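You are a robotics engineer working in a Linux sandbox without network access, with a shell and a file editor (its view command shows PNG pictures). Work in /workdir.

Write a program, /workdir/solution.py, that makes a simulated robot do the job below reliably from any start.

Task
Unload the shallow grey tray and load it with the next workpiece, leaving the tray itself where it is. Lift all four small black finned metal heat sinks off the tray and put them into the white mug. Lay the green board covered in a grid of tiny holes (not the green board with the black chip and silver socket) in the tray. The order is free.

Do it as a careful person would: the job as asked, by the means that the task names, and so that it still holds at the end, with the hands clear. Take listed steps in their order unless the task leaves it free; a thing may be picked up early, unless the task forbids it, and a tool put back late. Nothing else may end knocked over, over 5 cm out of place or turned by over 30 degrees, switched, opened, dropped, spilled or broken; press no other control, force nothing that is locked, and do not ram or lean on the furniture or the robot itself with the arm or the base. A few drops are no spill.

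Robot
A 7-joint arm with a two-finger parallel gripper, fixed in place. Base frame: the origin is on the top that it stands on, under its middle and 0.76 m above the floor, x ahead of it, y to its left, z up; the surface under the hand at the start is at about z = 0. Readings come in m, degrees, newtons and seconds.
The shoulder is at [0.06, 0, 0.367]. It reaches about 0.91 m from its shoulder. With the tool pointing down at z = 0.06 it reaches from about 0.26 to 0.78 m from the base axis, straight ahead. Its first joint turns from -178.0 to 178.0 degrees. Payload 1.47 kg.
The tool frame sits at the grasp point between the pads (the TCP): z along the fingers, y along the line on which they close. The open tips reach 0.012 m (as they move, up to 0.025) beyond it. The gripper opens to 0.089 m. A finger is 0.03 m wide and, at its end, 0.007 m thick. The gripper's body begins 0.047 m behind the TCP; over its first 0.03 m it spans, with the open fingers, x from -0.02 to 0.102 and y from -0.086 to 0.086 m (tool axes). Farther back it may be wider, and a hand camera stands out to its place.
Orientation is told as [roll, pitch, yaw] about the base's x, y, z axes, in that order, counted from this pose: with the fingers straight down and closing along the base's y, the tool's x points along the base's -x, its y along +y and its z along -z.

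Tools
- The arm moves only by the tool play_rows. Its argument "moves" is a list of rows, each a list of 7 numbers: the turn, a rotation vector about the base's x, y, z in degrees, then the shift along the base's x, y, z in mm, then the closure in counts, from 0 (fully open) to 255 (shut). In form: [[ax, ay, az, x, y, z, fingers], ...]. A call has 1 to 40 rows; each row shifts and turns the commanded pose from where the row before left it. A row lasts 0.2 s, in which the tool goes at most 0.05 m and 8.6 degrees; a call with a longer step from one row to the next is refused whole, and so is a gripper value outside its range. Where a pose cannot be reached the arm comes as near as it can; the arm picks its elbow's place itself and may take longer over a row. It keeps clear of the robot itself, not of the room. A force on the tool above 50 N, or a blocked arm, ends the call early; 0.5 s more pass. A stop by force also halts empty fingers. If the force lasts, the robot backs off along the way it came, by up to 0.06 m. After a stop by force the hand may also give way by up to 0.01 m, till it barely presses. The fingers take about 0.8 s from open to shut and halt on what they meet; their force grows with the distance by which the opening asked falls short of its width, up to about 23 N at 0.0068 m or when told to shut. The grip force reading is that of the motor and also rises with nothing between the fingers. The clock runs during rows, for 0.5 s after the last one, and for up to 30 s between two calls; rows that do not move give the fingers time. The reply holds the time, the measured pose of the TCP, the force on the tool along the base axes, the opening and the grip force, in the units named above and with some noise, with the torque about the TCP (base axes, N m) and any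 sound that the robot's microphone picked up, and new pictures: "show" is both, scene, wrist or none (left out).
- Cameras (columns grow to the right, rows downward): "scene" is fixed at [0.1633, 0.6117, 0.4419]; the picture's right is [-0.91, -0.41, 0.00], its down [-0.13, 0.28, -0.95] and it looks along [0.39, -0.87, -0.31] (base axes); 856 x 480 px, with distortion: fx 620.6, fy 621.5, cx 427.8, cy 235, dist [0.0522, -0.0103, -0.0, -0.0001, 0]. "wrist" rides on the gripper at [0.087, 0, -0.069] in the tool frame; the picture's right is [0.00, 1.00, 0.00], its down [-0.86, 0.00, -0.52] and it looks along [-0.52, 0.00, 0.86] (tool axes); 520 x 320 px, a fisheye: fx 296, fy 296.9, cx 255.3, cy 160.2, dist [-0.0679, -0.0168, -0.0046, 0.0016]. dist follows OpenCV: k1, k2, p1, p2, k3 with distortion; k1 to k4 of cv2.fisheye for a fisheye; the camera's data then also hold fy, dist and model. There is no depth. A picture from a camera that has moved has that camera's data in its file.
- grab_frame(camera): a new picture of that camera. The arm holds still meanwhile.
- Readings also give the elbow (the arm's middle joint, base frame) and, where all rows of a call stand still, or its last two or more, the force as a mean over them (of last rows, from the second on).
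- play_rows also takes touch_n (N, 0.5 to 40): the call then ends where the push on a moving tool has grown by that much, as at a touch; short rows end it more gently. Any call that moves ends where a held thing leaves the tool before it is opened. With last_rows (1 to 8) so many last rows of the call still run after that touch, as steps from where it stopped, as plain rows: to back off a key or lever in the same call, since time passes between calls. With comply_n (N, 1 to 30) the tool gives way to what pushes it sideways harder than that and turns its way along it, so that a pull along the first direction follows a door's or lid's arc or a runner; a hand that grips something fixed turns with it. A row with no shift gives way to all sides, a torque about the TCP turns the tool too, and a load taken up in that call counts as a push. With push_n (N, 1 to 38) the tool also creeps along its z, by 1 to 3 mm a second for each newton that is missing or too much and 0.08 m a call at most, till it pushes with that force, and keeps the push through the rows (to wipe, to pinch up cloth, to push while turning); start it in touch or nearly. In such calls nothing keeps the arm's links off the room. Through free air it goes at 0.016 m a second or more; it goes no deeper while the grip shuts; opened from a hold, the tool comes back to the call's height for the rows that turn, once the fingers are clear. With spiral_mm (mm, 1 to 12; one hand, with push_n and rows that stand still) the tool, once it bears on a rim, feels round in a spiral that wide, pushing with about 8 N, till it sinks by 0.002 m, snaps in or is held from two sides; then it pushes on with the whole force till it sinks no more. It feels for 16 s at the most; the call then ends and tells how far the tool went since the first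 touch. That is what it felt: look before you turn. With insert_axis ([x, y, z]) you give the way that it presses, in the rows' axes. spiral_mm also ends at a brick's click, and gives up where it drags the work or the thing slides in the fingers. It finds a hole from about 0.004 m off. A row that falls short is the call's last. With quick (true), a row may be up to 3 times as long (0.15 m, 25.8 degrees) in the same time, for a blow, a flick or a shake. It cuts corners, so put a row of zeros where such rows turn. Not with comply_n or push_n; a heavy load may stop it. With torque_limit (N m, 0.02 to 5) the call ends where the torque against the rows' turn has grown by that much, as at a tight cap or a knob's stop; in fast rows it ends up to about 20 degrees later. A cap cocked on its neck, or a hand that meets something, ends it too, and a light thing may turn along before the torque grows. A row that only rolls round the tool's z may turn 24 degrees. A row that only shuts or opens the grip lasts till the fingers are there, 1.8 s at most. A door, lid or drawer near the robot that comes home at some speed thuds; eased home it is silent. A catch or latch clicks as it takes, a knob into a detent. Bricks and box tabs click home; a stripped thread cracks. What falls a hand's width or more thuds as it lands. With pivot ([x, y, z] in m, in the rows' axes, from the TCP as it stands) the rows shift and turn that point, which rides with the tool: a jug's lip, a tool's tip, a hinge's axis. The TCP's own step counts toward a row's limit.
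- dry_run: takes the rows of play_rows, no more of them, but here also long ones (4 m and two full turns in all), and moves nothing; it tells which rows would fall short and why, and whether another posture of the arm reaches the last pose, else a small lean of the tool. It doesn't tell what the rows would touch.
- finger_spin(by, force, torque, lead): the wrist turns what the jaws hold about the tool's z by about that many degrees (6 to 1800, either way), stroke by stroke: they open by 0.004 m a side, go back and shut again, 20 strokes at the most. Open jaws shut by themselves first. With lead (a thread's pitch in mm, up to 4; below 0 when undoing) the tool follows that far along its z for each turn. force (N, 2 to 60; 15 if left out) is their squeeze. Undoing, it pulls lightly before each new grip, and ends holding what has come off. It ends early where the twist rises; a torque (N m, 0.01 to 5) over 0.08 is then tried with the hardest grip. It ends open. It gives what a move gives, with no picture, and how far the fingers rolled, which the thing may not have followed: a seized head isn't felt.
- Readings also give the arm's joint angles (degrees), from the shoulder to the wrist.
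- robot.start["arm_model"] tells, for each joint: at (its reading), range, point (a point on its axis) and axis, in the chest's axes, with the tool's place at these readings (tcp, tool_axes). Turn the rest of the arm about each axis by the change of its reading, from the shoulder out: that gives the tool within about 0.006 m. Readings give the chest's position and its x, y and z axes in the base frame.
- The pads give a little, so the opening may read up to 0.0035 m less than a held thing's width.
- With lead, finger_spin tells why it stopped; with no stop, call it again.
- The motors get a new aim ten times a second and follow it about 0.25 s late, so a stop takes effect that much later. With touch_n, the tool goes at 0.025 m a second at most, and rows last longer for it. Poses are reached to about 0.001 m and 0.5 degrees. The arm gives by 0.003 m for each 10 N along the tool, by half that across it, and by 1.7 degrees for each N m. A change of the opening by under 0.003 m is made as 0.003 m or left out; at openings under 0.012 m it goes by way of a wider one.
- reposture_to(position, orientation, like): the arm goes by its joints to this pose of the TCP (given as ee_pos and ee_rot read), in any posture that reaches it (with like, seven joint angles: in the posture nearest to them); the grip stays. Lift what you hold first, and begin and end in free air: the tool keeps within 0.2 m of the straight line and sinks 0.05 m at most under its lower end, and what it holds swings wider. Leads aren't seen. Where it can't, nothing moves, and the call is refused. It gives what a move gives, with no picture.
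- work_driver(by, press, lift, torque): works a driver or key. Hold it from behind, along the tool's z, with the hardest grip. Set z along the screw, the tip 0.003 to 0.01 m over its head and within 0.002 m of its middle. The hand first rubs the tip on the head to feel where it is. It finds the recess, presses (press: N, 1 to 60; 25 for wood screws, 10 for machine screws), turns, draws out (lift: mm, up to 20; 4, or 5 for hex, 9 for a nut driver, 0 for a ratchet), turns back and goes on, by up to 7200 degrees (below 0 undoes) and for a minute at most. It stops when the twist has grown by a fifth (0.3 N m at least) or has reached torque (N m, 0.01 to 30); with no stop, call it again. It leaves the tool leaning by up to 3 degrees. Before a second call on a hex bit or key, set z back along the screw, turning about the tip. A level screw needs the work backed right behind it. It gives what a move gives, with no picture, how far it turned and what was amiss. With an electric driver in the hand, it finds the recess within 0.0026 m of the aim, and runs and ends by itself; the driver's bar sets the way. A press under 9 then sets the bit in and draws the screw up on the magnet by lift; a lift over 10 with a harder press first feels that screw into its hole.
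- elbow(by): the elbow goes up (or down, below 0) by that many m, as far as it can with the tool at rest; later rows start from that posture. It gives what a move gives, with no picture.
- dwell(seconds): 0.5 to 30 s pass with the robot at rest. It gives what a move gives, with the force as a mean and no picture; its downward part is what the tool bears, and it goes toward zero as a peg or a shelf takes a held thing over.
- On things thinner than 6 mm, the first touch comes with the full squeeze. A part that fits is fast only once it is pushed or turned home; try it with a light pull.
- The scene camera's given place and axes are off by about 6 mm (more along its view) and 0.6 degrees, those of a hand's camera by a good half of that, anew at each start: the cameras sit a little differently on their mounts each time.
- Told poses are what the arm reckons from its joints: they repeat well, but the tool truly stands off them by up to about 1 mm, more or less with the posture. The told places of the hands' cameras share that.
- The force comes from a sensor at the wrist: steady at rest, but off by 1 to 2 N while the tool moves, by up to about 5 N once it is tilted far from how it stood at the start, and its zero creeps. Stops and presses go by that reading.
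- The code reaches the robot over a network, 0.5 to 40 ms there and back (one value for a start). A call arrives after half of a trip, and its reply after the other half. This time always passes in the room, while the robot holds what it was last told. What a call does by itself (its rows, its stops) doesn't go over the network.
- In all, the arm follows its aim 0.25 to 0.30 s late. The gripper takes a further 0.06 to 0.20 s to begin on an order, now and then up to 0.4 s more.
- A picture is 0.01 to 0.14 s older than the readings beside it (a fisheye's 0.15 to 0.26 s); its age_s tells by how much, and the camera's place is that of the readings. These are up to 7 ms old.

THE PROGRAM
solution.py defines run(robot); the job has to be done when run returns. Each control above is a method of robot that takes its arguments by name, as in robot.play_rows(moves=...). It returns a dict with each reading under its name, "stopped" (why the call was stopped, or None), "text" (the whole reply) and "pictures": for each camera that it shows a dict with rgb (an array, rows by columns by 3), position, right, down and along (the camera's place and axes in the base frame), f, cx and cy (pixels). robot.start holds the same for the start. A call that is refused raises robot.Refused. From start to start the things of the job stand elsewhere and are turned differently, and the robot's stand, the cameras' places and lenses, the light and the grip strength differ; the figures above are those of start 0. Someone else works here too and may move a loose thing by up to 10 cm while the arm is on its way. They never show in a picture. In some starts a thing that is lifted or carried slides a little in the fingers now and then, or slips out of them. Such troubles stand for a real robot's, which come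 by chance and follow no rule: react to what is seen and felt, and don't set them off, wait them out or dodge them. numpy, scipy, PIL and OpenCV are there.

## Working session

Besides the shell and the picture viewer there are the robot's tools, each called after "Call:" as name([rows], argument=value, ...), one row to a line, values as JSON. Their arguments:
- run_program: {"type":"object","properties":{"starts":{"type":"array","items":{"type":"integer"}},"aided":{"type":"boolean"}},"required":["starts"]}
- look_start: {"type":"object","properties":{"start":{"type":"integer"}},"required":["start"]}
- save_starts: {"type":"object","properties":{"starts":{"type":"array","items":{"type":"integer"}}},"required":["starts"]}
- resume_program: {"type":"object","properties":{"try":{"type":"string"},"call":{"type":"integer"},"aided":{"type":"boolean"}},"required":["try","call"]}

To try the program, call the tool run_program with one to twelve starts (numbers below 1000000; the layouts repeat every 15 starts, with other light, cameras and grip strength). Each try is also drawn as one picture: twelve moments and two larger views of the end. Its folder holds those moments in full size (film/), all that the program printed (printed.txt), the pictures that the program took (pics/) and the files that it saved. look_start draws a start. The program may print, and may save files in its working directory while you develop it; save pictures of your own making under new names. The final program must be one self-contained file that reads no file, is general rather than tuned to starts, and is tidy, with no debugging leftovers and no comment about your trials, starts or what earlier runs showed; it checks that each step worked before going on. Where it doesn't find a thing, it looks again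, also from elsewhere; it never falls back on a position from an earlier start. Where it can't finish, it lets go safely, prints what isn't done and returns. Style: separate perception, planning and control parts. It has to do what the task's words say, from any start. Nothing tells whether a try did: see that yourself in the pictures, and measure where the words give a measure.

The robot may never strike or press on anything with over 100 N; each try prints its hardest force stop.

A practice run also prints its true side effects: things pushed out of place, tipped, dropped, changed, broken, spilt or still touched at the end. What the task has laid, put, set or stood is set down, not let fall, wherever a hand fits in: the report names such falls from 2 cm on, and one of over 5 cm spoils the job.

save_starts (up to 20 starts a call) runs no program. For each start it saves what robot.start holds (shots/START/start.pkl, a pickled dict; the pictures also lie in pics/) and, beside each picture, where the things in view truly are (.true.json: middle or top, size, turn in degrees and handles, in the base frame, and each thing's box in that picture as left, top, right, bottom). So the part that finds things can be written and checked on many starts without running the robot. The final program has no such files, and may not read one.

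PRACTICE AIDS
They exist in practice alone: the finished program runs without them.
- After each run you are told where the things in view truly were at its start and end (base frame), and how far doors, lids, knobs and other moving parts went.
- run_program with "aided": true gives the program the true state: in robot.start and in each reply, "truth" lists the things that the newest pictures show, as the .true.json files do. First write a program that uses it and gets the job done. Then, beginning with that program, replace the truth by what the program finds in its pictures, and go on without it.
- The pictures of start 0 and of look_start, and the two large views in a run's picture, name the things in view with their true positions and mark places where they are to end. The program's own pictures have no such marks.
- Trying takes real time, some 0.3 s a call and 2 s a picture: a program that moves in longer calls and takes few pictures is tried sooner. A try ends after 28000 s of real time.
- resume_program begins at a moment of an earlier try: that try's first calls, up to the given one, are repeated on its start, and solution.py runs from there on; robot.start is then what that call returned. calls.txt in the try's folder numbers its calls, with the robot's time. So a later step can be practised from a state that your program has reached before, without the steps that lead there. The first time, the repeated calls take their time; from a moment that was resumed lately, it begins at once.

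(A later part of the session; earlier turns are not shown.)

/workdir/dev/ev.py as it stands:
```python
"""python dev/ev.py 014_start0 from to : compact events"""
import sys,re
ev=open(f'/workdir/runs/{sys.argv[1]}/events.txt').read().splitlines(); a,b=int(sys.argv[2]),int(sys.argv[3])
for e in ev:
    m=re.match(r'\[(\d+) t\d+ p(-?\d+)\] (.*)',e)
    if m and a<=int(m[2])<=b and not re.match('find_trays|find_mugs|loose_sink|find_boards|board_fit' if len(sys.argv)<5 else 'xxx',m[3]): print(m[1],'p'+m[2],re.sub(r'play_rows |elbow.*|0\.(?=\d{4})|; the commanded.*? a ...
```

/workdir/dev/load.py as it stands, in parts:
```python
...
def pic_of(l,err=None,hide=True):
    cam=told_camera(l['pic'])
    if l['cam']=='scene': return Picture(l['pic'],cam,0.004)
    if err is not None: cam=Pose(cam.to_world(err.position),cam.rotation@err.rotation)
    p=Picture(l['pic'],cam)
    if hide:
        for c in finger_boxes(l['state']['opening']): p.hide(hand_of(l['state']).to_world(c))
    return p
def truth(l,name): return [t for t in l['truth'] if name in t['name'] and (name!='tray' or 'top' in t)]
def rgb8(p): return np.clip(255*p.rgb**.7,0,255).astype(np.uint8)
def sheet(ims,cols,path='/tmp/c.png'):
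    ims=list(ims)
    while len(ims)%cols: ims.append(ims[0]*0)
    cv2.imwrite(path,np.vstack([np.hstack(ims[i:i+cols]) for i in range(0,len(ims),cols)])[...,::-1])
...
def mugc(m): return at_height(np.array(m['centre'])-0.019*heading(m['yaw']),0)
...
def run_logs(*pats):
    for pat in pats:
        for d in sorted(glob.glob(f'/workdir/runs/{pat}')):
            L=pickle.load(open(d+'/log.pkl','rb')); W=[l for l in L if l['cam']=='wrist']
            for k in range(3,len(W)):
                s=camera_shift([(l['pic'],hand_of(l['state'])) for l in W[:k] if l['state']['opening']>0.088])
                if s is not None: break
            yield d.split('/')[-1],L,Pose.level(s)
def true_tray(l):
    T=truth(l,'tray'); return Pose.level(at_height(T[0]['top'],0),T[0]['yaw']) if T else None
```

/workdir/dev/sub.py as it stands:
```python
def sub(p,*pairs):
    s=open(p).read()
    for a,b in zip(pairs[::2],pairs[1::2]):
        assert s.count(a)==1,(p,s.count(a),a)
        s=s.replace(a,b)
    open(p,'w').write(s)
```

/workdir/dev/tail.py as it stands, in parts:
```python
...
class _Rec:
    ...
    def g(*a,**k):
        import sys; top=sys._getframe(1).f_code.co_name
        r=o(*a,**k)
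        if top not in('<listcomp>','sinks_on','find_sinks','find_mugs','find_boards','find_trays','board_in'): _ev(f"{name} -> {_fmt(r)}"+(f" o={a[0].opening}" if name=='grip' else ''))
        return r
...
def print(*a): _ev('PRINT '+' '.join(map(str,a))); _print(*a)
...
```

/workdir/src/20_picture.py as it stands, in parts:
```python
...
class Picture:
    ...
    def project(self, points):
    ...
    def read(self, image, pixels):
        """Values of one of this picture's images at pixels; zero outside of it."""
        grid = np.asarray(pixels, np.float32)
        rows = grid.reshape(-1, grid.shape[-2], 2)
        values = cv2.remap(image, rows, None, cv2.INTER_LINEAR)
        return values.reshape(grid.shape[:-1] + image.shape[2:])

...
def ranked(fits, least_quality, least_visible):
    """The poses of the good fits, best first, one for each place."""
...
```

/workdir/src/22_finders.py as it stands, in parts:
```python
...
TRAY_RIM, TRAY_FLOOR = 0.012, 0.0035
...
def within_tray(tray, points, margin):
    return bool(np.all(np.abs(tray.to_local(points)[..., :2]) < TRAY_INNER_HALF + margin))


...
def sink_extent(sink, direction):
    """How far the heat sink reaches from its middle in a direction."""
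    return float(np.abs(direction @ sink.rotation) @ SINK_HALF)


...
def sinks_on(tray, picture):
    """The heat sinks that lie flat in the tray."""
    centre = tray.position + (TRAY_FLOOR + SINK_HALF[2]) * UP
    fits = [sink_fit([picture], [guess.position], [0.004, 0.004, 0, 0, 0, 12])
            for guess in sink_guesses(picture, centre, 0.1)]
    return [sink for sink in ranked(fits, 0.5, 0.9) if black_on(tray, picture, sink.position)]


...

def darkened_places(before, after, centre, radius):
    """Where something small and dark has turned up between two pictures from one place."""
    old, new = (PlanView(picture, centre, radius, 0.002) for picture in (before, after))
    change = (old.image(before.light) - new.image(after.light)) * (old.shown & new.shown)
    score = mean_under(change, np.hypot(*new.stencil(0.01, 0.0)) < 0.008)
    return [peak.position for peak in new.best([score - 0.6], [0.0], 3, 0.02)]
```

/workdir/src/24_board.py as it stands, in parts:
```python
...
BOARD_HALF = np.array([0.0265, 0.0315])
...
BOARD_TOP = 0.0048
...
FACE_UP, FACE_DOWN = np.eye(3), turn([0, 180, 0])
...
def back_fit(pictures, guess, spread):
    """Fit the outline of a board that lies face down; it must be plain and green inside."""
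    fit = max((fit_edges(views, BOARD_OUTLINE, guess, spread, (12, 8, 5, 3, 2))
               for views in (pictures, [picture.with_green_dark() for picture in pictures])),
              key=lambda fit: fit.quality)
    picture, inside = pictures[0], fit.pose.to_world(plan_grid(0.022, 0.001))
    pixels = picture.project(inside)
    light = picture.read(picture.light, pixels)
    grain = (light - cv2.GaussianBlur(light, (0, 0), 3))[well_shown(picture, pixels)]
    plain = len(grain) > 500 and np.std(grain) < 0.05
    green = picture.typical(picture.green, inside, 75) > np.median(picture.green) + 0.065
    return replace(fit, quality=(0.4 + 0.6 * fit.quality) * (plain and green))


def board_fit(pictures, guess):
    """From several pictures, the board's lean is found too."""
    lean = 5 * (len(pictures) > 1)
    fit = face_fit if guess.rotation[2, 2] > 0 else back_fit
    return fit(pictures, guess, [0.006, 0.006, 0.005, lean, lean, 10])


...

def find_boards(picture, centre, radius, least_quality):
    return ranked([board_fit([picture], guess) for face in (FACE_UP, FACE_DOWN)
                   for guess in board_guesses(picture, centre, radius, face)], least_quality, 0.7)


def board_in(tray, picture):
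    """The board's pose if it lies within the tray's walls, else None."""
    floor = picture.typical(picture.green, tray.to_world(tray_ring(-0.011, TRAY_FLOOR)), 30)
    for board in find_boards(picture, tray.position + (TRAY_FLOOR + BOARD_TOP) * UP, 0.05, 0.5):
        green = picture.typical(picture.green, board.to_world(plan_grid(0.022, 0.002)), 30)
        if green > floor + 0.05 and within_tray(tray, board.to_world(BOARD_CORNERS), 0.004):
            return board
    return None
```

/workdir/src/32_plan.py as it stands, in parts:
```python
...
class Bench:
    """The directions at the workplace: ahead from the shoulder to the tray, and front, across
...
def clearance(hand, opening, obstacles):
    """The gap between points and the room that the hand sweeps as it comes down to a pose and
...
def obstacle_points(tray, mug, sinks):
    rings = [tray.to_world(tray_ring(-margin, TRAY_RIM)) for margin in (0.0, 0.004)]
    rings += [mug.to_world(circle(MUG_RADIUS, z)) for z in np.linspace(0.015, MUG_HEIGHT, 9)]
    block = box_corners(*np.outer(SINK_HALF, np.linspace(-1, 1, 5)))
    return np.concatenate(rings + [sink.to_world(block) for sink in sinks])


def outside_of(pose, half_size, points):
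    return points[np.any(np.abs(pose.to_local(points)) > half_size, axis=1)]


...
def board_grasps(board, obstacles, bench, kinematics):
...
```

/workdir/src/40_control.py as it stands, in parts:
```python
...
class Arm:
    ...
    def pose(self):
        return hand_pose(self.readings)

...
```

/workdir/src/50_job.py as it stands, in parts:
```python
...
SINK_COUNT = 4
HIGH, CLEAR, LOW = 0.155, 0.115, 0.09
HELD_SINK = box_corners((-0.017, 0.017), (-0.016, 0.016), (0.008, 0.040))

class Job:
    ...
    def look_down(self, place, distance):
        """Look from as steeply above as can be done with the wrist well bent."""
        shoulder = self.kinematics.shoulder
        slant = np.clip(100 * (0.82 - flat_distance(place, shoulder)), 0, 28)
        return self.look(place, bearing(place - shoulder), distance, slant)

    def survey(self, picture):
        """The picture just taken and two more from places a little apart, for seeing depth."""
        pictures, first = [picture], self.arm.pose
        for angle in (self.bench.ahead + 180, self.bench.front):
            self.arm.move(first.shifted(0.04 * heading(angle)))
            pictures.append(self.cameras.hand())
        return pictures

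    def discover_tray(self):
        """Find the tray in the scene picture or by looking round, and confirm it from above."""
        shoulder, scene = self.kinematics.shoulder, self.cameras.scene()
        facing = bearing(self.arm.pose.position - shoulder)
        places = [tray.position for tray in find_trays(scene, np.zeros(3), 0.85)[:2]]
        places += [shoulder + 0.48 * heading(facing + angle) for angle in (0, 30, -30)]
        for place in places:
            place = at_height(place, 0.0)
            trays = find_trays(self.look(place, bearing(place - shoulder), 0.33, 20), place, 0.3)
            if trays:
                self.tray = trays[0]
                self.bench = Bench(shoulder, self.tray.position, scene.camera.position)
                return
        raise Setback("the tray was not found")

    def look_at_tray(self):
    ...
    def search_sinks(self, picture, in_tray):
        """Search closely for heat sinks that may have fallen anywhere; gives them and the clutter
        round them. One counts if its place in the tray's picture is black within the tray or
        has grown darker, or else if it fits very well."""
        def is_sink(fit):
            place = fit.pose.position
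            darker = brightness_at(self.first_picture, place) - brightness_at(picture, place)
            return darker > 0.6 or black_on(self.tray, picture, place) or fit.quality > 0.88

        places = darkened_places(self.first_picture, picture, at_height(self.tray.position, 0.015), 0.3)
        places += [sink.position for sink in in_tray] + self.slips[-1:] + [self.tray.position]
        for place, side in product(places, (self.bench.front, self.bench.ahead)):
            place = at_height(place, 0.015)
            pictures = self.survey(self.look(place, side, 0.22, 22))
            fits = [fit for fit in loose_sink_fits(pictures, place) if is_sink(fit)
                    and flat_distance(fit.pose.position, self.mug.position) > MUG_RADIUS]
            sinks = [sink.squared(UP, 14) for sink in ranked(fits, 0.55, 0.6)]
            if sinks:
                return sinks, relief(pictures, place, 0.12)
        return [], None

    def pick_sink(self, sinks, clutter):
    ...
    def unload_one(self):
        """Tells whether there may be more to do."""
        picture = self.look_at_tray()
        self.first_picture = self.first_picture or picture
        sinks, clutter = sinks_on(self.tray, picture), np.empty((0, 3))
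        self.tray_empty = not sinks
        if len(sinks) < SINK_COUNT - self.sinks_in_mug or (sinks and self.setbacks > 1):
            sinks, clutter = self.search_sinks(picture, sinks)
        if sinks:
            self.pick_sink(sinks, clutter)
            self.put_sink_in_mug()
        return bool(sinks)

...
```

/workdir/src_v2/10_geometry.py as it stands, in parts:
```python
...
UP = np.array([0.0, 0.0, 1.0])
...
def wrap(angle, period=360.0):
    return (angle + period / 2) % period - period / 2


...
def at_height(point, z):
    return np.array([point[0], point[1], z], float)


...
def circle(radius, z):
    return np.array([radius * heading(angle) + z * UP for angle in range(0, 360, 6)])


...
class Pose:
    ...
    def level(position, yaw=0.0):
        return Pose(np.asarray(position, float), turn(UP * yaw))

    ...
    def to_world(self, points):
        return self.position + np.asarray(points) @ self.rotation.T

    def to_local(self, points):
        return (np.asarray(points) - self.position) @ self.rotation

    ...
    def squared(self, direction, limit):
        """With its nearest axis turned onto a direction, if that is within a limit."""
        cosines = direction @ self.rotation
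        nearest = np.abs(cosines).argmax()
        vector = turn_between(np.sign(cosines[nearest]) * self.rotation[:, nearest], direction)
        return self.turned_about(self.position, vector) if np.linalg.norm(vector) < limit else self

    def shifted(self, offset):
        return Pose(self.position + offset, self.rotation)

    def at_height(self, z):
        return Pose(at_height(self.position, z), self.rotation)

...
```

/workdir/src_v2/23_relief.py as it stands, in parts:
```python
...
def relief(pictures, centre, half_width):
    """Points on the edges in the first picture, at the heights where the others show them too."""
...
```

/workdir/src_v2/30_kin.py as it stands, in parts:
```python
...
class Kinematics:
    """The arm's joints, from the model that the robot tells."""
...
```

View /tmp/c.png

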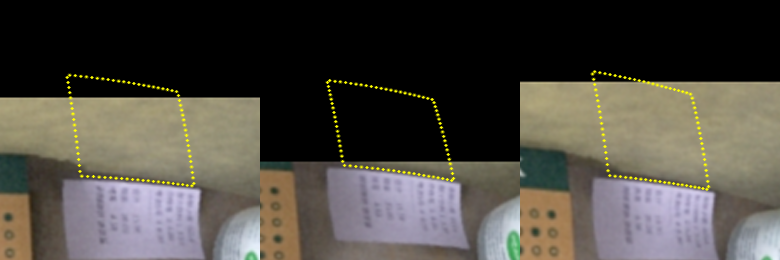

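```bash
cd /workdir && python - <<'EOF'
exec(open('dev/sub.py').read())
sub('src/24_board.py','(0.4 + 0.6 * fit.quality)','(0.3 + 0.7 * fit.quality)',
'''def find_boards(picture, centre, radius, least_quality):
    return ranked([board_fit([picture], guess) for face in (FACE_UP, FACE_DOWN)
''','''def find_boards(picture, centre, radius, faces, least_quality=0.5):
    return ranked([board_fit([picture], guess) for face in faces
''','''    for board in find_boards(picture, tray.position + (TRAY_FLOOR + BOARD_TOP) * UP, 0.05, 0.5):
''','''    centre = tray.position + (TRAY_FLOOR + BOARD_TOP) * UP
    for board in find_boards(picture, centre, 0.05, (FACE_UP, FACE_DOWN)):
''')
sub('src/22_finders.py','''def darkened_places(''','''def settled(sink, tray):
    """The heat sink, level and on the bench or the tray's floor if it is nearly so."""
    sink = sink.squared(UP, 14)
    floor = TRAY_FLOOR * within_tray(tray, sink.position, 0.0)
    gap = sink.position[2] - sink_extent(sink, UP) - floor
    return sink.shifted(-gap * UP) if gap < 0.005 else sink


def darkened_places(''')
sub('src/50_job.py','''            sinks = [sink.squared(UP, 14) for sink in ranked(fits, 0.55, 0.6)]
''','''            sinks = [settled(sink, self.tray) for sink in ranked(fits, 0.55, 0.6)]
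''','''        return [], None
''','''        return in_tray, NO_POINTS
''','self.slips[-1:] + [self.tray.position]','self.slips[::-1] + [self.tray.position]',
'''sinks_on(self.tray, picture), np.empty((0, 3))''','''sinks_on(self.tray, picture), NO_POINTS''',
'''        if len(sinks) < SINK_COUNT - self.sinks_in_mug or (sinks and self.setbacks > 1):
''','''        if (sinks and self.setbacks > 1) or (not sinks and self.sinks_in_mug < SINK_COUNT):
''','''HELD_SINK =''','''NO_POINTS = np.empty((0, 3))
HELD_SINK =''',
'''        for place in places:
            place = at_height(place, 0.012)
            spots = [b.position for b in find_boards(self.look_down(place, 0.3), place, 0.26, 0.62)[:2]]
            for spot in spots or [place]:
                spot = at_height(spot, 0.012)
                pictures = self.survey(self.look_down(spot, 0.21))
                boards = ranked([board_fit(pictures, board) for picture in pictures
                                 for board in find_boards(picture, spot, 0.12, 0.5)[:2]], 0.68, 0.6)
''','''        faces = (FACE_UP, FACE_DOWN) if self.slips else (FACE_UP,)
        for place in places:
            place = at_height(place, 0.012)
            likely = find_boards(self.look_down(place, 0.3), place, 0.26, faces, 0.62)[:2]
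            for spot in [at_height(board.position, 0.012) for board in likely] or [place]:
                pictures = self.survey(self.look_down(spot, 0.21))
                boards = ranked([board_fit(pictures, board) for picture in pictures
                                 for board in find_boards(picture, spot, 0.12, faces)[:2]], 0.68, 0.75)
''')
EOF
for s in 75 61 63; do echo == $s; python dev/ev.py 017_start$s 0 60 | grep -B7 "grasp missed" | grep -v "sink_seen\|darken\|sinks_on\|feel" | cut -c1-150; done
```

```text
== 75
112 p23 search_sinks -> [[P(5578,-0978,0281 y1 t90) P(4500,-0658,0129 y-6 t0)] arr]
112 p23 untried -> G(P(4500,-0658,0379 y84 t0) o0.037 c1.30)
120 p24 stopped in row 10: the force on the tool changed by as much as was ask at [ 0.451 -0.066  0.044] o=0368 
121 p24 grip -> False o=0.0
123 p24 PRINT Setback: the grasp missed.
--
138 p28 search_sinks -> [[P(5594,-0994,0267 y-2 t90)] arr]
138 p28 untried -> G(P(5594,-0994,0556 y8 t0) o0.033 c6.37)
145 p29 stopped in row 10: the force on the tool changed by as much as was ask at [ 0.559 -0.099  0.063] o=0323 
146 p29 grip -> False o=0.0
148 p29 PRINT Setback: the grasp missed.
== 61
40 p10 search_sinks -> [[P(5588,2992,0121 y-30 t0)] arr]
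40 p10 untried -> G(P(5520,3031,0359 y150 t22) o0.033 c10.87)
46 p11 stopped in row 10: the force on the tool changed by as much as was ask at [0.549 0.305 0.043] o=0328 
47 p11 grip -> False o=0.0
49 p11 PRINT Setback: the grasp missed.
--
64 p15 search_sinks -> [[P(5591,2990,0120 y149 t0)] arr]
64 p15 untried -> G(P(5524,3030,0358 y-31 t22) o0.033 c11.96)
70 p16 stopped in row 10: the force on the tool changed by as much as was ask at [0.55  0.304 0.042] o=0331 
71 p16 grip -> False o=0.0
73 p16 PRINT Setback: the grasp missed.
== 63
175 p36 locate_board -> [P(6136,5846,0106 y54 t5) [pic pic pic]]
175 p36 untried -> G(P(6223,5964,0333 y139 t36) o0.014 c1.66)
178 p37 untried -> G(P(6221,5966,0346 y140 t35) o0.014 c1.68)
184 p38 stopped in row 11: the force on the tool changed by as much as was ask at [0.62  0.595 0.042] o=0143 
185 p38 grip -> False o=0.0
188 p38 PRINT Setback: the grasp missed.
```

```bash
cd /workdir && python dev/ev.py 017_start63 37 46 | grep -v "feel" | cut -c1-130; cat > /tmp/p.py <<'EOF'
exec(open('dev/load.py').read())
ims=[]
for name,L,err in run_logs(*sys.argv[1:]):
    k=[i for i,l in enumerate(L) if l['tag']=='survey' and L[i-1]['tag']=='locate_board'][0]
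    P=[pic_of(l,err) for l in L[k-1:k+2]]; t=truth(L[k],'perforated')[0]
    b=board_fit(P,Pose.level(np.array(t['centre'])-0.002*UP,wrap(t['yaw'],180))).pose.squared(UP,8)
    start=pickle.load(open(f"shots/{int(name.split('start')[1])%15}/start.pkl",'rb')); K=Kinematics(start)
    tr=true_tray(L[2]); mug=Pose.level(mugc([m for l in L for m in truth(l,'mug')][0])); B=Bench(K.shoulder,tr.position,np.array(start['pictures']['scene']['position']))
    R=outside_of(b,np.r_[BOARD_HALF+0.006,0.012],relief(P,b.position,0.1)); O=np.r_[obstacle_points(tr,mug,[]),R]
    G=sorted(board_grasps(b,O,B,K),key=lambda g:g.cost)
    print(name,[(round(float(g.cost),1),np.round(1000*b.to_local(g.pose.to_world([0,0,0.0175]))[:2]).astype(int).tolist(),round(1000*clearance(g.pose,g.opening,O))) for g in G[:6]])
    for p,pts in ((P[0],R[R[:,2]>0.015]),(pic_of(L[k+3],err),np.empty((0,3)))):
        im=cv2.resize(rgb8(p),None,fx=2,fy=2,interpolation=cv2.INTER_CUBIC)
        for q,z in zip(p.project(pts)*2,pts[:,2]): cv2.circle(im,tuple(map(int,q)),1,tuple(map(int,cv2.applyColorMap(np.uint8([[min(255,z*5000)]]),cv2.COLORMAP_JET)[0,0][::-1])),-1)
        ims.append(im[60:560,260:860])
sheet(ims,2)
EOF
python /tmp/p.py 017_start63
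```

```text
178 p37 untried -> G(P(6221,5966,0346 y140 t35) o0.014 c1.68)
184 p38 stopped in row 11: the force on the tool changed by as much as was ask at [0.62  0.595 0.042] o=0143 
185 p38 grip -> False o=0.0
188 p38 PRINT Setback: the grasp missed.
193 p39 board_in -> None
206 p43 locate_board -> [P(6062,5777,0109 y47 t4) [pic pic pic]]
206 p43 untried -> G(P(5861,5561,0363 y142 t15) o0.014 c0.94)
209 p44 untried -> G(P(5859,5562,0369 y142 t15) o0.014 c0.94)
216 p45 grip -> True o=0024
216 p45 way_out -> [-0053  0046  0.004 ]
219 p45 INJECTED the held thing left the tool at [0.323 0.322 0.091] o=0.0 
219 p45 PRINT Setback: it slipped out of the fingers.
225 p46 board_in -> P(3429,3353,0095 y62 t0)
225 p46 END
017_start63 [(1.7, [25, 0], 2), (2.0, [-25, 14], 4), (2.6, [25, 14], 3), (2.6, [-25, 0], 1), (2.6, [25, -14], 2), (2.9, [-25, 27], 4)]
```

View /tmp/c.png

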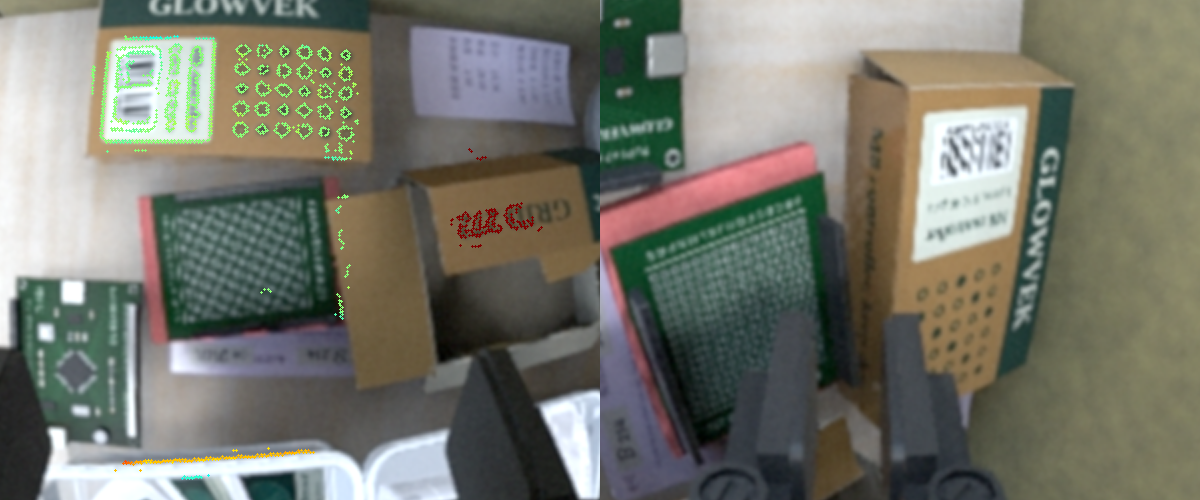

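```bash
cd /workdir && ls && wc -l src/* && cat src/00_head.py src/10_geometry.py src/20_picture.py src/22_finders.py
```

```text
dev
pics
runs
shots
solution.py
src
src_v1
src_v2
start0
   17 src/00_head.py
  130 src/10_geometry.py
  198 src/20_picture.py
  257 src/22_finders.py
   32 src/23_relief.py
  137 src/24_board.py
   64 src/30_kin.py
  141 src/32_plan.py
  153 src/40_control.py
  345 src/50_job.py
 1474 total
"""Move the four heat sinks from the grey tray into the mug, then lay the perforated board in it.

Lengths are in metres and angles in degrees, in the robot's base frame unless said otherwise.
"""
from contextlib import suppress
from copy import copy
from dataclasses import dataclass, replace
from itertools import product

import cv2
import numpy as np
from scipy.optimize import least_squares
from scipy.spatial.transform import Rotation

FULL_OPENING = 0.089


# ---------------------------------------------------------------------------
# Geometry
# ---------------------------------------------------------------------------

UP = np.array([0.0, 0.0, 1.0])
TOOL_DOWN = np.diag([-1.0, 1.0, -1.0])


def wrap(angle, period=360.0):
    return (angle + period / 2) % period - period / 2


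def unit(v):
    return np.asarray(v, float) / np.linalg.norm(v)


def heading(angle):
    return np.array([np.cos(np.radians(angle)), np.sin(np.radians(angle)), 0.0])


def bearing(v):
    return float(np.degrees(np.arctan2(v[1], v[0])))


def at_height(point, z):
    return np.array([point[0], point[1], z], float)


def flat_distance(a, b):
    return float(np.hypot(a[0] - b[0], a[1] - b[1]))


def turn(vector):
    """Rotation matrix of a rotation vector given in degrees."""
    return Rotation.from_rotvec(np.radians(vector)).as_matrix()


def turn_vector(matrix):
    return np.degrees(Rotation.from_matrix(matrix).as_rotvec())


def turn_between(a, b):
    """The least rotation vector that turns one direction into another."""
    axis = np.cross(a, b)
    size = np.linalg.norm(axis)
    return axis / max(size, 1e-9) * np.degrees(np.arctan2(size, np.dot(a, b)))


def hand_rotation(camera_side, lean=(0.0, 0.0, 0.0)):
    """Fingers down with the camera at a bearing, then leant by a rotation vector."""
    return turn(lean) @ turn(UP * (camera_side + 180.0)) @ TOOL_DOWN


def lean_towards(angle, amount):
    """The lean that points the fingers towards a bearing."""
    return amount * heading(angle - 90.0)


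def side_and_lean(rotation):
    """Inverse of hand_rotation."""
    lean = turn_between(-UP, rotation[:, 2])
    return bearing(turn(-lean) @ rotation[:, 0]), lean


def box_corners(xs, ys, zs):
    return np.array([[x, y, z] for x in xs for y in ys for z in zs])


def circle(radius, z):
    return np.array([radius * heading(angle) + z * UP for angle in range(0, 360, 6)])


def rounded_ring(length, width, radius, z):
    """Points round a level rectangle with rounded corners, anticlockwise."""
    return np.array([[sx * (length / 2 - radius), sy * (width / 2 - radius), z]
                     + radius * heading(90 * k + step)
                     for k, (sx, sy) in enumerate([(1, 1), (-1, 1), (-1, -1), (1, -1)])
                     for step in np.linspace(0, 90, 9)])


@dataclass(frozen=True)
class Pose:
    position: np.ndarray
    rotation: np.ndarray

    @staticmethod
    def level(position, yaw=0.0):
        return Pose(np.asarray(position, float), turn(UP * yaw))

    @property
    def yaw(self):
        return bearing(self.rotation[:, 0])

    def to_world(self, points):
        return self.position + np.asarray(points) @ self.rotation.T

    def to_local(self, points):
        return (np.asarray(points) - self.position) @ self.rotation

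    def seen_from(self, frame):
        return Pose(frame.to_local(self.position), frame.rotation.T @ self.rotation)

    def placed_in(self, frame):
        return Pose(frame.to_world(self.position), frame.rotation @ self.rotation)

    def moved(self, change):
        """Shifted by three numbers (m) and turned about its origin by three more (degrees)."""
        return Pose(self.position + change[:3], turn(change[3:]) @ self.rotation)

    def turned_about(self, pivot, vector):
        return Pose(pivot + turn(vector) @ (self.position - pivot), turn(vector) @ self.rotation)

    def squared(self, direction, limit):
        """With its nearest axis turned onto a direction, if that is within a limit."""
        cosines = direction @ self.rotation
        nearest = np.abs(cosines).argmax()
        vector = turn_between(np.sign(cosines[nearest]) * self.rotation[:, nearest], direction)
        return self.turned_about(self.position, vector) if np.linalg.norm(vector) < limit else self

    def shifted(self, offset):
        return Pose(self.position + offset, self.rotation)

    def at_height(self, z):
        return Pose(at_height(self.position, z), self.rotation)

    def backed(self, distance):
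        """Drawn back along its own z."""
        return self.shifted(-distance * self.rotation[:, 2])


# ---------------------------------------------------------------------------
# Perception: pictures
# ---------------------------------------------------------------------------

def finger_reach(opening):
    """How far the fingertips stand out beyond the TCP."""
    return 0.025 - 0.013 * (opening / FULL_OPENING) ** 3


def finger_boxes(opening):
    """Corners of boxes round the fingers and their links, in the tool frame."""
    half, tip = opening / 2, finger_reach(opening)
    parts = [((-0.017, 0.017), (-0.002, 0.009), (-0.045, 0.002)),
             ((-0.015, 0.015), (0.000, 0.016), (-0.050, -0.008)),
             ((-0.018, 0.018), (0.000, 0.024), (-0.075, -0.038)),
             ((-0.012, 0.012), (0.010, 0.055), (-0.075, -0.050))]
    return [box_corners(xs, sign * (half + np.array(ys)), tip + np.array(zs))
            for xs, ys, zs in parts for sign in (1, -1)]


def told_camera(data):
    axes = np.array([data[k] for k in ("right", "down", "along")], float).T
    return Pose(np.array(data["position"], float), Rotation.from_matrix(axes).as_matrix())


class Picture:
    """A picture as images of grey, log brightness and greenness, with its camera's pose and
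    how far that may be off."""

    def __init__(self, data, camera, doubt=0.0):
        self.camera, self.doubt = camera, doubt
        self.focal = np.array([data["f"], data.get("fy", data["f"])])
        self.middle = np.array([data["cx"], data["cy"]])
        self.dist = np.array(data.get("dist", np.zeros(5)), float)
        self.fisheye = data.get("model") == "fisheye"
        rgb = cv2.GaussianBlur(np.asarray(data["rgb"], np.float32), (0, 0), 0.7)
        self.rgb = rgb / float(np.percentile(rgb.mean(axis=2), 98))
        self.grey = self.rgb.mean(axis=2)
        self.light = np.log(self.grey + 0.03)
        logs = np.log(self.rgb + 0.06)
        self.green = logs[..., 1] - (logs[..., 0] + logs[..., 2]) / 2
        self.usable = np.ones(self.grey.shape, np.float32)
        if self.fisheye:
            v, u = np.indices(self.grey.shape)
            self.usable[np.hypot(u - self.middle[0], v - self.middle[1]) > 0.92 * self.focal[0]] = 0

    def hide(self, corners):
        """Leave out what a convex thing covers."""
        pixels = np.round(self.project(corners)).astype(np.int32)
        cv2.fillConvexPoly(self.usable, cv2.convexHull(pixels), 0.0)

    def with_green_dark(self):
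        """A copy whose grey image shows only colour: the greener, the darker."""
        other = copy(self)
        other.grey = np.exp(4 * (np.median(self.green) - self.green))
        return other

    def project(self, points):
        local = self.camera.to_local(points)
        xy, depth, k = local[..., :2], local[..., 2], self.dist
        radius = np.maximum(np.hypot(xy[..., 0], xy[..., 1]), 1e-9)
        if self.fisheye:
            angle = np.minimum(np.arctan2(radius, depth), 1.25)
            a = angle ** 2
            bent = angle * (1 + a * (k[0] + a * (k[1] + a * (k[2] + a * k[3]))))
        else:
            slope = np.minimum(radius / np.maximum(depth, 1e-6), 1.5)
            a = slope ** 2
            bent = slope * (1 + a * (k[0] + a * (k[1] + a * k[4])))
        return xy * (bent / radius)[..., None] * self.focal + self.middle

    def read(self, image, pixels):
        """Values of one of this picture's images at pixels; zero outside of it."""
        grid = np.asarray(pixels, np.float32)
        rows = grid.reshape(-1, grid.shape[-2], 2)
        values = cv2.remap(image, rows, None, cv2.INTER_LINEAR)
        return values.reshape(grid.shape[:-1] + image.shape[2:])

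    def typical(self, image, points, percentile=50):
        """The level of one of this picture's images over the points that it shows."""
        pixels = self.project(points)
        values = self.read(image, pixels)[self.shows(pixels)]
        return float(np.percentile(values, percentile)) if len(values) else np.nan

    def shows(self, pixels):
        return self.read(self.usable, pixels) > 0.99

    def pixel_size(self, point):
        return float(np.linalg.norm(point - self.camera.position) / self.focal[0])


def plan_grid(half_width, step):
    """Points of a level square round the origin; columns run along x and rows along y."""
    offsets = np.arange(-round(half_width / step), round(half_width / step) + 1) * step
    x, y = np.meshgrid(offsets, offsets)
    return np.stack([x, y, np.zeros_like(x)], axis=-1)


# ---------------------------------------------------------------------------
# Perception: fitting shapes to the edges in pictures
# ---------------------------------------------------------------------------

def spread_along(lines, count):
    """Evenly spread points on a list of (from, to) lines, with the lines' directions."""
    lines = np.asarray(lines, float)
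    spans = lines[:, 1] - lines[:, 0]
    lengths = np.linalg.norm(spans, axis=1)
    ends = np.cumsum(lengths)
    marks = (np.arange(count) + 0.5) / count * ends[-1]
    index = np.searchsorted(ends, marks)
    directions = spans[index] / lengths[index, None]
    return lines[index, 1] - (ends[index] - marks)[:, None] * directions, directions


def closed(ring):
    return np.stack([ring, np.roll(ring, -1, axis=0)], axis=1)


def silhouette(corners, eye):
    """The corners of a convex thing that bound it, anticlockwise as the eye sees them."""
    rays = corners - eye
    along = unit(rays.mean(axis=0))
    right = unit(np.cross(along, [0.6, 0.64, 0.48]))
    flat = rays @ np.array([right, np.cross(right, along)]).T / (rays @ along)[:, None]
    return corners[cv2.convexHull(flat.astype(np.float32), returnPoints=False)[:, 0]]


def find_edges(picture, points, directions, reach):
    """Near each point of a line, the best edge within reach (pixels) that is brighter on
    the line's right: its pixel, its normal and its contrast."""
    pixels = picture.project(points)
    along = picture.project(points + 0.001 * directions) - pixels
    normals = along[:, ::-1] * [-1, 1] / np.maximum(np.linalg.norm(along, axis=1), 1e-9)[:, None]
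    offsets = np.arange(-reach - 1.5, reach + 1.6, 0.5)
    line = pixels[:, None] + offsets[:, None] * normals[:, None]
    grey, shown = picture.read(picture.grey, line), picture.shows(line)
    rise = (grey[:, 4:] - grey[:, :-4]) * (shown[:, 4:] & shown[:, :-4])
    level = (grey[:, 4:] + grey[:, :-4]) / 2 + 0.05
    liking = np.exp(-0.5 * (offsets[3:-3] / reach) ** 2)
    rows = np.arange(len(points))
    best = (rise[:, 1:-1] / np.sqrt(level[:, 1:-1]) * liking).argmax(axis=1) + 1
    before, peak, after = (rise[rows, best + k] for k in (-1, 0, 1))
    fraction = np.clip((after - before) / np.maximum(4 * peak - 2 * (before + after), 1e-6), -1, 1)
    found = pixels + (offsets[best + 2] + 0.5 * fraction)[:, None] * normals
    return found, normals, np.where(picture.shows(pixels), peak / level[rows, best], np.nan)


@dataclass(frozen=True)
class Fit:
    """A pose, how well the pictures agree with it (0 to 1) and the share that they show."""
    pose: Pose
    quality: float
    visible: float


def ranked(fits, least_quality, least_visible):
    """The poses of the good fits, best first, one for each place."""
    poses = []
    for fit in sorted(fits, key=lambda fit: -fit.quality):
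        if (fit.quality >= least_quality and fit.visible >= least_visible
                and all(flat_distance(fit.pose.position, p.position) > 0.015 for p in poses)):
            poses.append(fit.pose)
    return poses


def fit_edges(pictures, outline, first, spread, reaches):
    """Move a shape till its outline lies on edges. outline(eye) gives points and directions in
    the shape's frame; spread tells how unsure the first pose is (see Pose.moved)."""
    steps = np.diag(np.asarray(spread, float))[np.nonzero(spread)]
    change = np.zeros(len(steps))
    for reach in reaches:
        pose, marks = first.moved(change @ steps), []
        for picture in pictures:
            points, directions = outline(pose.to_local(picture.camera.position))
            marks.append((picture, points, *find_edges(
                picture, pose.to_world(points), directions @ pose.rotation.T, reach)))

        def gaps(x):
            moved = first.moved(x @ steps)
            return np.concatenate([np.sum((p.project(moved.to_world(points)) - found) * normals, 1)
                                   for p, points, found, normals, _ in marks])

        contrast = np.concatenate([mark[4] for mark in marks])
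        trust = np.clip(np.nan_to_num(contrast) / 0.2, 0, 1)
        gap = gaps(change)
        slopes = np.array([gaps(change + 0.01 * e) - gap for e in np.eye(len(steps))]).T / 0.01
        offset = gap - slopes @ change
        for scale in reach * np.array([1.0, 0.5, 0.25, 0.25, 0.25]):
            weighted = slopes.T * trust ** 2 / (1 + (gap / scale) ** 2)
            change = -np.linalg.solve(weighted @ slopes + np.eye(len(steps)), weighted @ offset)
            change = np.clip(change, -3, 3)
            gap = offset + slopes @ change
    visible = ~np.isnan(contrast)
    tolerance = 0.7 + 0.0005 / min(p.pixel_size(first.position) for p in pictures)
    agreeing = np.sum((np.abs(gap) < tolerance) & (trust > 0.4))
    return Fit(first.moved(change @ steps), agreeing / max(visible.sum(), 1), visible.mean())


# ---------------------------------------------------------------------------
# Perception: the hand camera's mount
# ---------------------------------------------------------------------------

def pad_outline():
    """The edges of the open fingers' pads that the hand camera sees against the room."""
    inner, outer, tip = FULL_OPENING / 2, FULL_OPENING / 2 + 0.0076, 0.0098
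    lines = np.array([[[-0.0145, inner, tip - 0.028], [-0.0145, inner, tip - 0.005]],
                      [[-0.0105, inner, tip], [0.0105, inner, tip]],
                      [[0.015, inner + 0.003, tip], [0.015, outer - 0.001, tip]],
                      [[0.015, outer, tip - 0.002], [0.015, outer, tip - 0.013]]])
    return spread_along(np.r_[lines[:, ::-1], lines * [1, -1, 1]], 120)


def camera_shift(frames):
    """How far the hand camera sits off its told place, in its own axes, judged by where the
    open fingers appear. frames are (picture data, hand pose) with different backgrounds."""
    cameras = [(told_camera(data), hand) for data, hand in frames]
    mount = Pose(np.mean([hand.to_local(c.position) for c, hand in cameras], axis=0),
                 Rotation.from_matrix([hand.rotation.T @ c.rotation for c, hand in cameras])
                 .mean().as_matrix())
    brightest = np.max([data["rgb"] for data, _ in frames], axis=0)
    picture = Picture({**frames[0][0], "rgb": brightest}, mount)
    fit = fit_edges([picture], lambda eye: pad_outline(), Pose.level([0, 0, 0]),
                    [0.01, 0.01, 0.01, 0, 0, 0], (32, 24, 16, 8, 4, 2))
    return -fit.pose.position @ mount.rotation if fit.quality > 0.92 else None


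# ---------------------------------------------------------------------------
# Perception: searching a picture as if seen from above
# ---------------------------------------------------------------------------

class PlanView:
    """A level square of the room as a picture shows it."""

    def __init__(self, picture, centre, half_width, step):
        self.picture, self.step = picture, step
        self.points = centre + plan_grid(half_width, step)
        self.pixels = picture.project(self.points)
        self.shown = picture.shows(self.pixels)

    def image(self, source):
        values = self.picture.read(source, self.pixels)
        return np.where(self.shown, values, np.median(source)).astype(np.float32)

    def stencil(self, half_width, yaw):
        """The x and y of a kernel's cells in the frame of a thing turned by yaw."""
        cells = plan_grid(half_width, self.step) @ turn(UP * yaw)
        return cells[..., 0], cells[..., 1]

    def best(self, scores, yaws, count, spacing):
        """Poses at the highest peaks of the score maps, one map for each yaw."""
        scores = np.asarray(scores, np.float32)
        top = np.where(self.shown, scores.max(axis=0), -np.inf).astype(np.float32)
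        size = 2 * round(spacing / self.step) + 1
        peaks = np.argwhere((top >= cv2.dilate(top, np.ones((size, size)))) & (top > 0))
        peaks = sorted(map(tuple, peaks), key=lambda cell: -top[cell])[:count]
        return [Pose.level(self.points[r, c], yaws[scores[:, r, c].argmax()]) for r, c in peaks]


def mean_under(image, mask):
    return cv2.filter2D(image, -1, (mask / mask.sum()).astype(np.float32))


def convex_outline(corners, count):
    return lambda eye: spread_along(closed(silhouette(corners, eye)), count)


def if_dark(fit, picture, inside, outside, margin):
    """The fit, marked down unless the points inside are darker than those outside and not green."""
    darker = picture.typical(picture.light, outside, 40) - picture.typical(picture.light, inside)
    greener = picture.typical(picture.green, inside) - np.median(picture.green)
    factor = np.clip(darker / margin, 0, 1) * np.clip((0.16 - greener) / 0.08, 0, 1)
    return replace(fit, quality=fit.quality * np.nan_to_num(factor))


# ---------------------------------------------------------------------------
# Perception: the tray (its origin is the middle of its underside, x is along its length)
# ---------------------------------------------------------------------------

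TRAY_HALF = np.array([0.075, 0.040])
TRAY_INNER_HALF = np.array([0.068, 0.034])
TRAY_RIM, TRAY_FLOOR = 0.012, 0.0035
TRAY_OUTLINE = convex_outline(np.r_[rounded_ring(0.146, 0.076, 0.007, TRAY_RIM),
                                    rounded_ring(0.148, 0.078, 0.007, 0.0)], 100)


def tray_guesses(picture, centre, radius):
    """Dark oblongs of the tray's size with something brighter on every side."""
    view = PlanView(picture, at_height(centre, TRAY_RIM / 2), radius, 0.004)
    light, yaws, scores = view.image(picture.light), np.arange(0, 180, 7.5), []
    for yaw in yaws:
        x, y = view.stencil(0.1, yaw)
        sides = [(sign * a - half, np.abs(b) < 0.8 * other) for sign in (1, -1)
                 for a, b, (half, other) in ((x, y, TRAY_HALF), (y, x, TRAY_HALF[::-1]))]
        scores.append(np.min([mean_under(light, beside & (np.abs(out - 0.014) < 0.007))
                              - mean_under(light, beside & (np.abs(out + 0.008) < 0.007))
                              for out, beside in sides], axis=0))
    return [Pose.level(at_height(p.position + shift * heading(p.yaw), 0.0), p.yaw + angle)
            for p in view.best(scores, yaws, 4, 0.04)
            for shift, angle in ((0, 0), (0, -25), (0, 25), (-0.014, 0), (0.014, 0))]


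def tray_ring(margin, z):
    """Points round the tray, a margin outside of its edge."""
    return spread_along(closed(rounded_ring(*2 * (TRAY_HALF + margin), 0.007, z)), 120)[0]


def tray_fit(picture, guess):
    spread = [0.015, 0.015, picture.doubt, 0, 0, 10]
    fit = fit_edges([picture], TRAY_OUTLINE, guess, spread, (12, 8, 5, 3, 2))
    inside, outside = (fit.pose.to_world(tray_ring(m, TRAY_RIM / 2)) for m in (-0.011, 0.012))
    return if_dark(fit, picture, inside, outside, 0.25)


def find_trays(picture, centre, radius, *last_seen):
    guesses = [*last_seen, *tray_guesses(picture, centre, radius)]
    return ranked([tray_fit(picture, guess) for guess in guesses], 0.55, 0.6)


def within_tray(tray, points, margin):
    return bool(np.all(np.abs(tray.to_local(points)[..., :2]) < TRAY_INNER_HALF + margin))


# ---------------------------------------------------------------------------
# Perception: the mug (its origin is the middle of its foot)
# ---------------------------------------------------------------------------

MUG_RADIUS, MUG_BORE, MUG_HEIGHT = 0.039, 0.0355, 0.095


def mug_outline(eye):
    """The bright body's silhouette, and the rim's near side against the shaded inside."""
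    body = silhouette(np.r_[circle(MUG_RADIUS, MUG_HEIGHT), circle(0.038, 0.005)], eye)
    bore = closed(circle(MUG_BORE, MUG_HEIGHT))
    return spread_along(np.r_[closed(body[::-1]), bore[bore[:, 0, :2] @ unit(eye[:2]) > 0.012]], 140)


def mug_guesses(picture, centre, radius):
    """Places where an upright cylinder of the mug's size would be evenly white and brighter
    than what shows beside and above it."""
    view = PlanView(picture, at_height(centre, 0.0), radius, 0.005)
    away = (view.points - picture.camera.position) * [1, 1, 0]
    away /= np.maximum(np.linalg.norm(away, axis=-1, keepdims=True), 1e-6)
    across = np.cross(UP, away)

    def light(back, aside, heights=(0.02, 0.05, 0.08)):
        foot = view.points + back * away + aside * across
        return np.array([picture.read(picture.light, picture.project(foot + z * UP))
                         for z in heights])

    wall = np.concatenate([light(-0.037, 0.012 * k) for k in (-1, 0, 1)])
    steps = [np.mean(light(-0.022, 0.032 * s) - light(0.0, 0.048 * s), axis=0) for s in (1, -1)]
    steps.append(wall.mean(axis=0) - light(0.048, 0.0, (MUG_HEIGHT + 0.008,))[0])
    score = np.mean(np.minimum(steps, 0.8), axis=0) + np.min(steps, axis=0) / 2 - wall.std(axis=0)
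    view.shown = picture.shows(picture.project(view.points - MUG_RADIUS * away + 0.07 * UP))
    return view.best([score], [0.0], 10, 0.02)


def mug_fit(picture, guess):
    spread = [0.015, 0.015, picture.doubt, 0, 0, 0]
    return fit_edges([picture], mug_outline, guess, spread, (12, 6, 3, 2))


def find_mugs(picture, centre, radius):
    guesses = [Pose.level(at_height(centre, 0.0))] + mug_guesses(picture, centre, radius)
    return ranked([mug_fit(picture, guess) for guess in guesses], 0.55, 0.5)


# ---------------------------------------------------------------------------
# Perception: the heat sinks (the origin is in the middle; they may rest on any face)
# ---------------------------------------------------------------------------

SINK_HALF = np.array([0.0115, 0.0125, 0.008])
SINK_CORNERS = box_corners(*np.outer(SINK_HALF, [-1, 1]))
SINK_OUTLINE = convex_outline(0.96 * SINK_CORNERS, 48)
SINK_RESTS = [np.eye(3), turn([90, 0, 0]), turn([0, 90, 0])]


def sink_extent(sink, direction):
    """How far the heat sink reaches from its middle in a direction."""
    return float(np.abs(direction @ sink.rotation) @ SINK_HALF)


def brightness_at(picture, place):
    return picture.typical(picture.light, place + circle(0.005, 0.0))


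def sink_guesses(picture, centre, radius):
    """Small spots that are darker than what lies round them."""
    view = PlanView(picture, centre, radius, 0.002)
    light = view.image(picture.light)
    x, y = view.stencil(0.03, 0.0)
    distance, angle = np.hypot(x, y), np.degrees(np.arctan2(y, x))
    around = [mean_under(light, (np.abs(distance - 0.022) < 0.005) & (np.abs(wrap(angle - a)) < 23))
              for a in range(0, 360, 45)]
    score = np.mean(np.sort(around, axis=0)[1:5], axis=0) - mean_under(light, distance < 0.011)
    return view.best([score - 0.15], [0.0], 8, 0.012)


def sink_fit(pictures, centres, spread):
    """The best fit near some places, over the faces that it may rest on and its turns."""
    guesses = [Pose(centre, turn(UP * yaw) @ rest)
               for centre, rest, yaw in product(centres, SINK_RESTS, range(0, 180, 30))]
    fits = [fit_edges(pictures, SINK_OUTLINE, guess, spread, (6, 4, 3, 2)) for guess in guesses]
    fit = max(fits, key=lambda f: f.quality * f.visible - 3 * sink_extent(f.pose, UP))
    middle = fit.pose.position
    return if_dark(fit, pictures[0], middle + circle(0.005, 0.0), middle + circle(0.025, 0.0), 0.5)


def sink_seen_again(picture, sink):
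    """The heat sink's pose in a close picture, or None if it is not where it was."""
    fit = fit_edges([picture], SINK_OUTLINE, sink, [0.002, 0.002, 0, 0, 0, 3], (10, 6, 4, 2))
    middle = fit.pose.position
    fit = if_dark(fit, picture, middle + circle(0.006, 0.0), middle + circle(0.025, 0.0), 0.3)
    return fit.pose if fit.quality > 0.35 else None


def black_on(tray, picture, place):
    """Whether something blacker than the tray's floor lies in it at a place."""
    floor = picture.typical(picture.light, tray.to_world(tray_ring(-0.011, TRAY_RIM / 2)), 60)
    return within_tray(tray, place, 0.006) and brightness_at(picture, place) < floor - 0.45


def sinks_on(tray, picture):
    """The heat sinks that lie flat in the tray."""
    centre = tray.position + (TRAY_FLOOR + SINK_HALF[2]) * UP
    fits = [sink_fit([picture], [guess.position], [0.004, 0.004, 0, 0, 0, 12])
            for guess in sink_guesses(picture, centre, 0.1)]
    return [sink for sink in ranked(fits, 0.5, 0.9) if black_on(tray, picture, sink.position)]


def loose_sink_fits(pictures, centre):
    """Fits of heat sinks at any height and lean near a place, from several pictures."""
    eye, fits = pictures[0].camera.position, []
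    for spot in [centre] + [guess.position for guess in sink_guesses(pictures[0], centre, 0.11)]:
        centres = [spot + (eye - spot) * (z - spot[2]) / (eye - spot)[2] for z in (0.012, 0.028)]
        fits.append(sink_fit(pictures, centres, [0.005, 0.005, 0.006, 7, 7, 12]))
    return [fit for fit in fits if brightness_at(pictures[0], fit.pose.position) < -1.7]


def settled(sink, tray):
    """The heat sink, level and on the bench or the tray's floor if it is nearly so."""
    sink = sink.squared(UP, 14)
    floor = TRAY_FLOOR * within_tray(tray, sink.position, 0.0)
    gap = sink.position[2] - sink_extent(sink, UP) - floor
    return sink.shifted(-gap * UP) if gap < 0.005 else sink


def darkened_places(before, after, centre, radius):
    """Where something small and dark has turned up between two pictures from one place."""
    old, new = (PlanView(picture, centre, radius, 0.002) for picture in (before, after))
    change = (old.image(before.light) - new.image(after.light)) * (old.shown & new.shown)
    score = mean_under(change, np.hypot(*new.stencil(0.01, 0.0)) < 0.008)
    return [peak.position for peak in new.best([score - 0.6], [0.0], 3, 0.02)]
```

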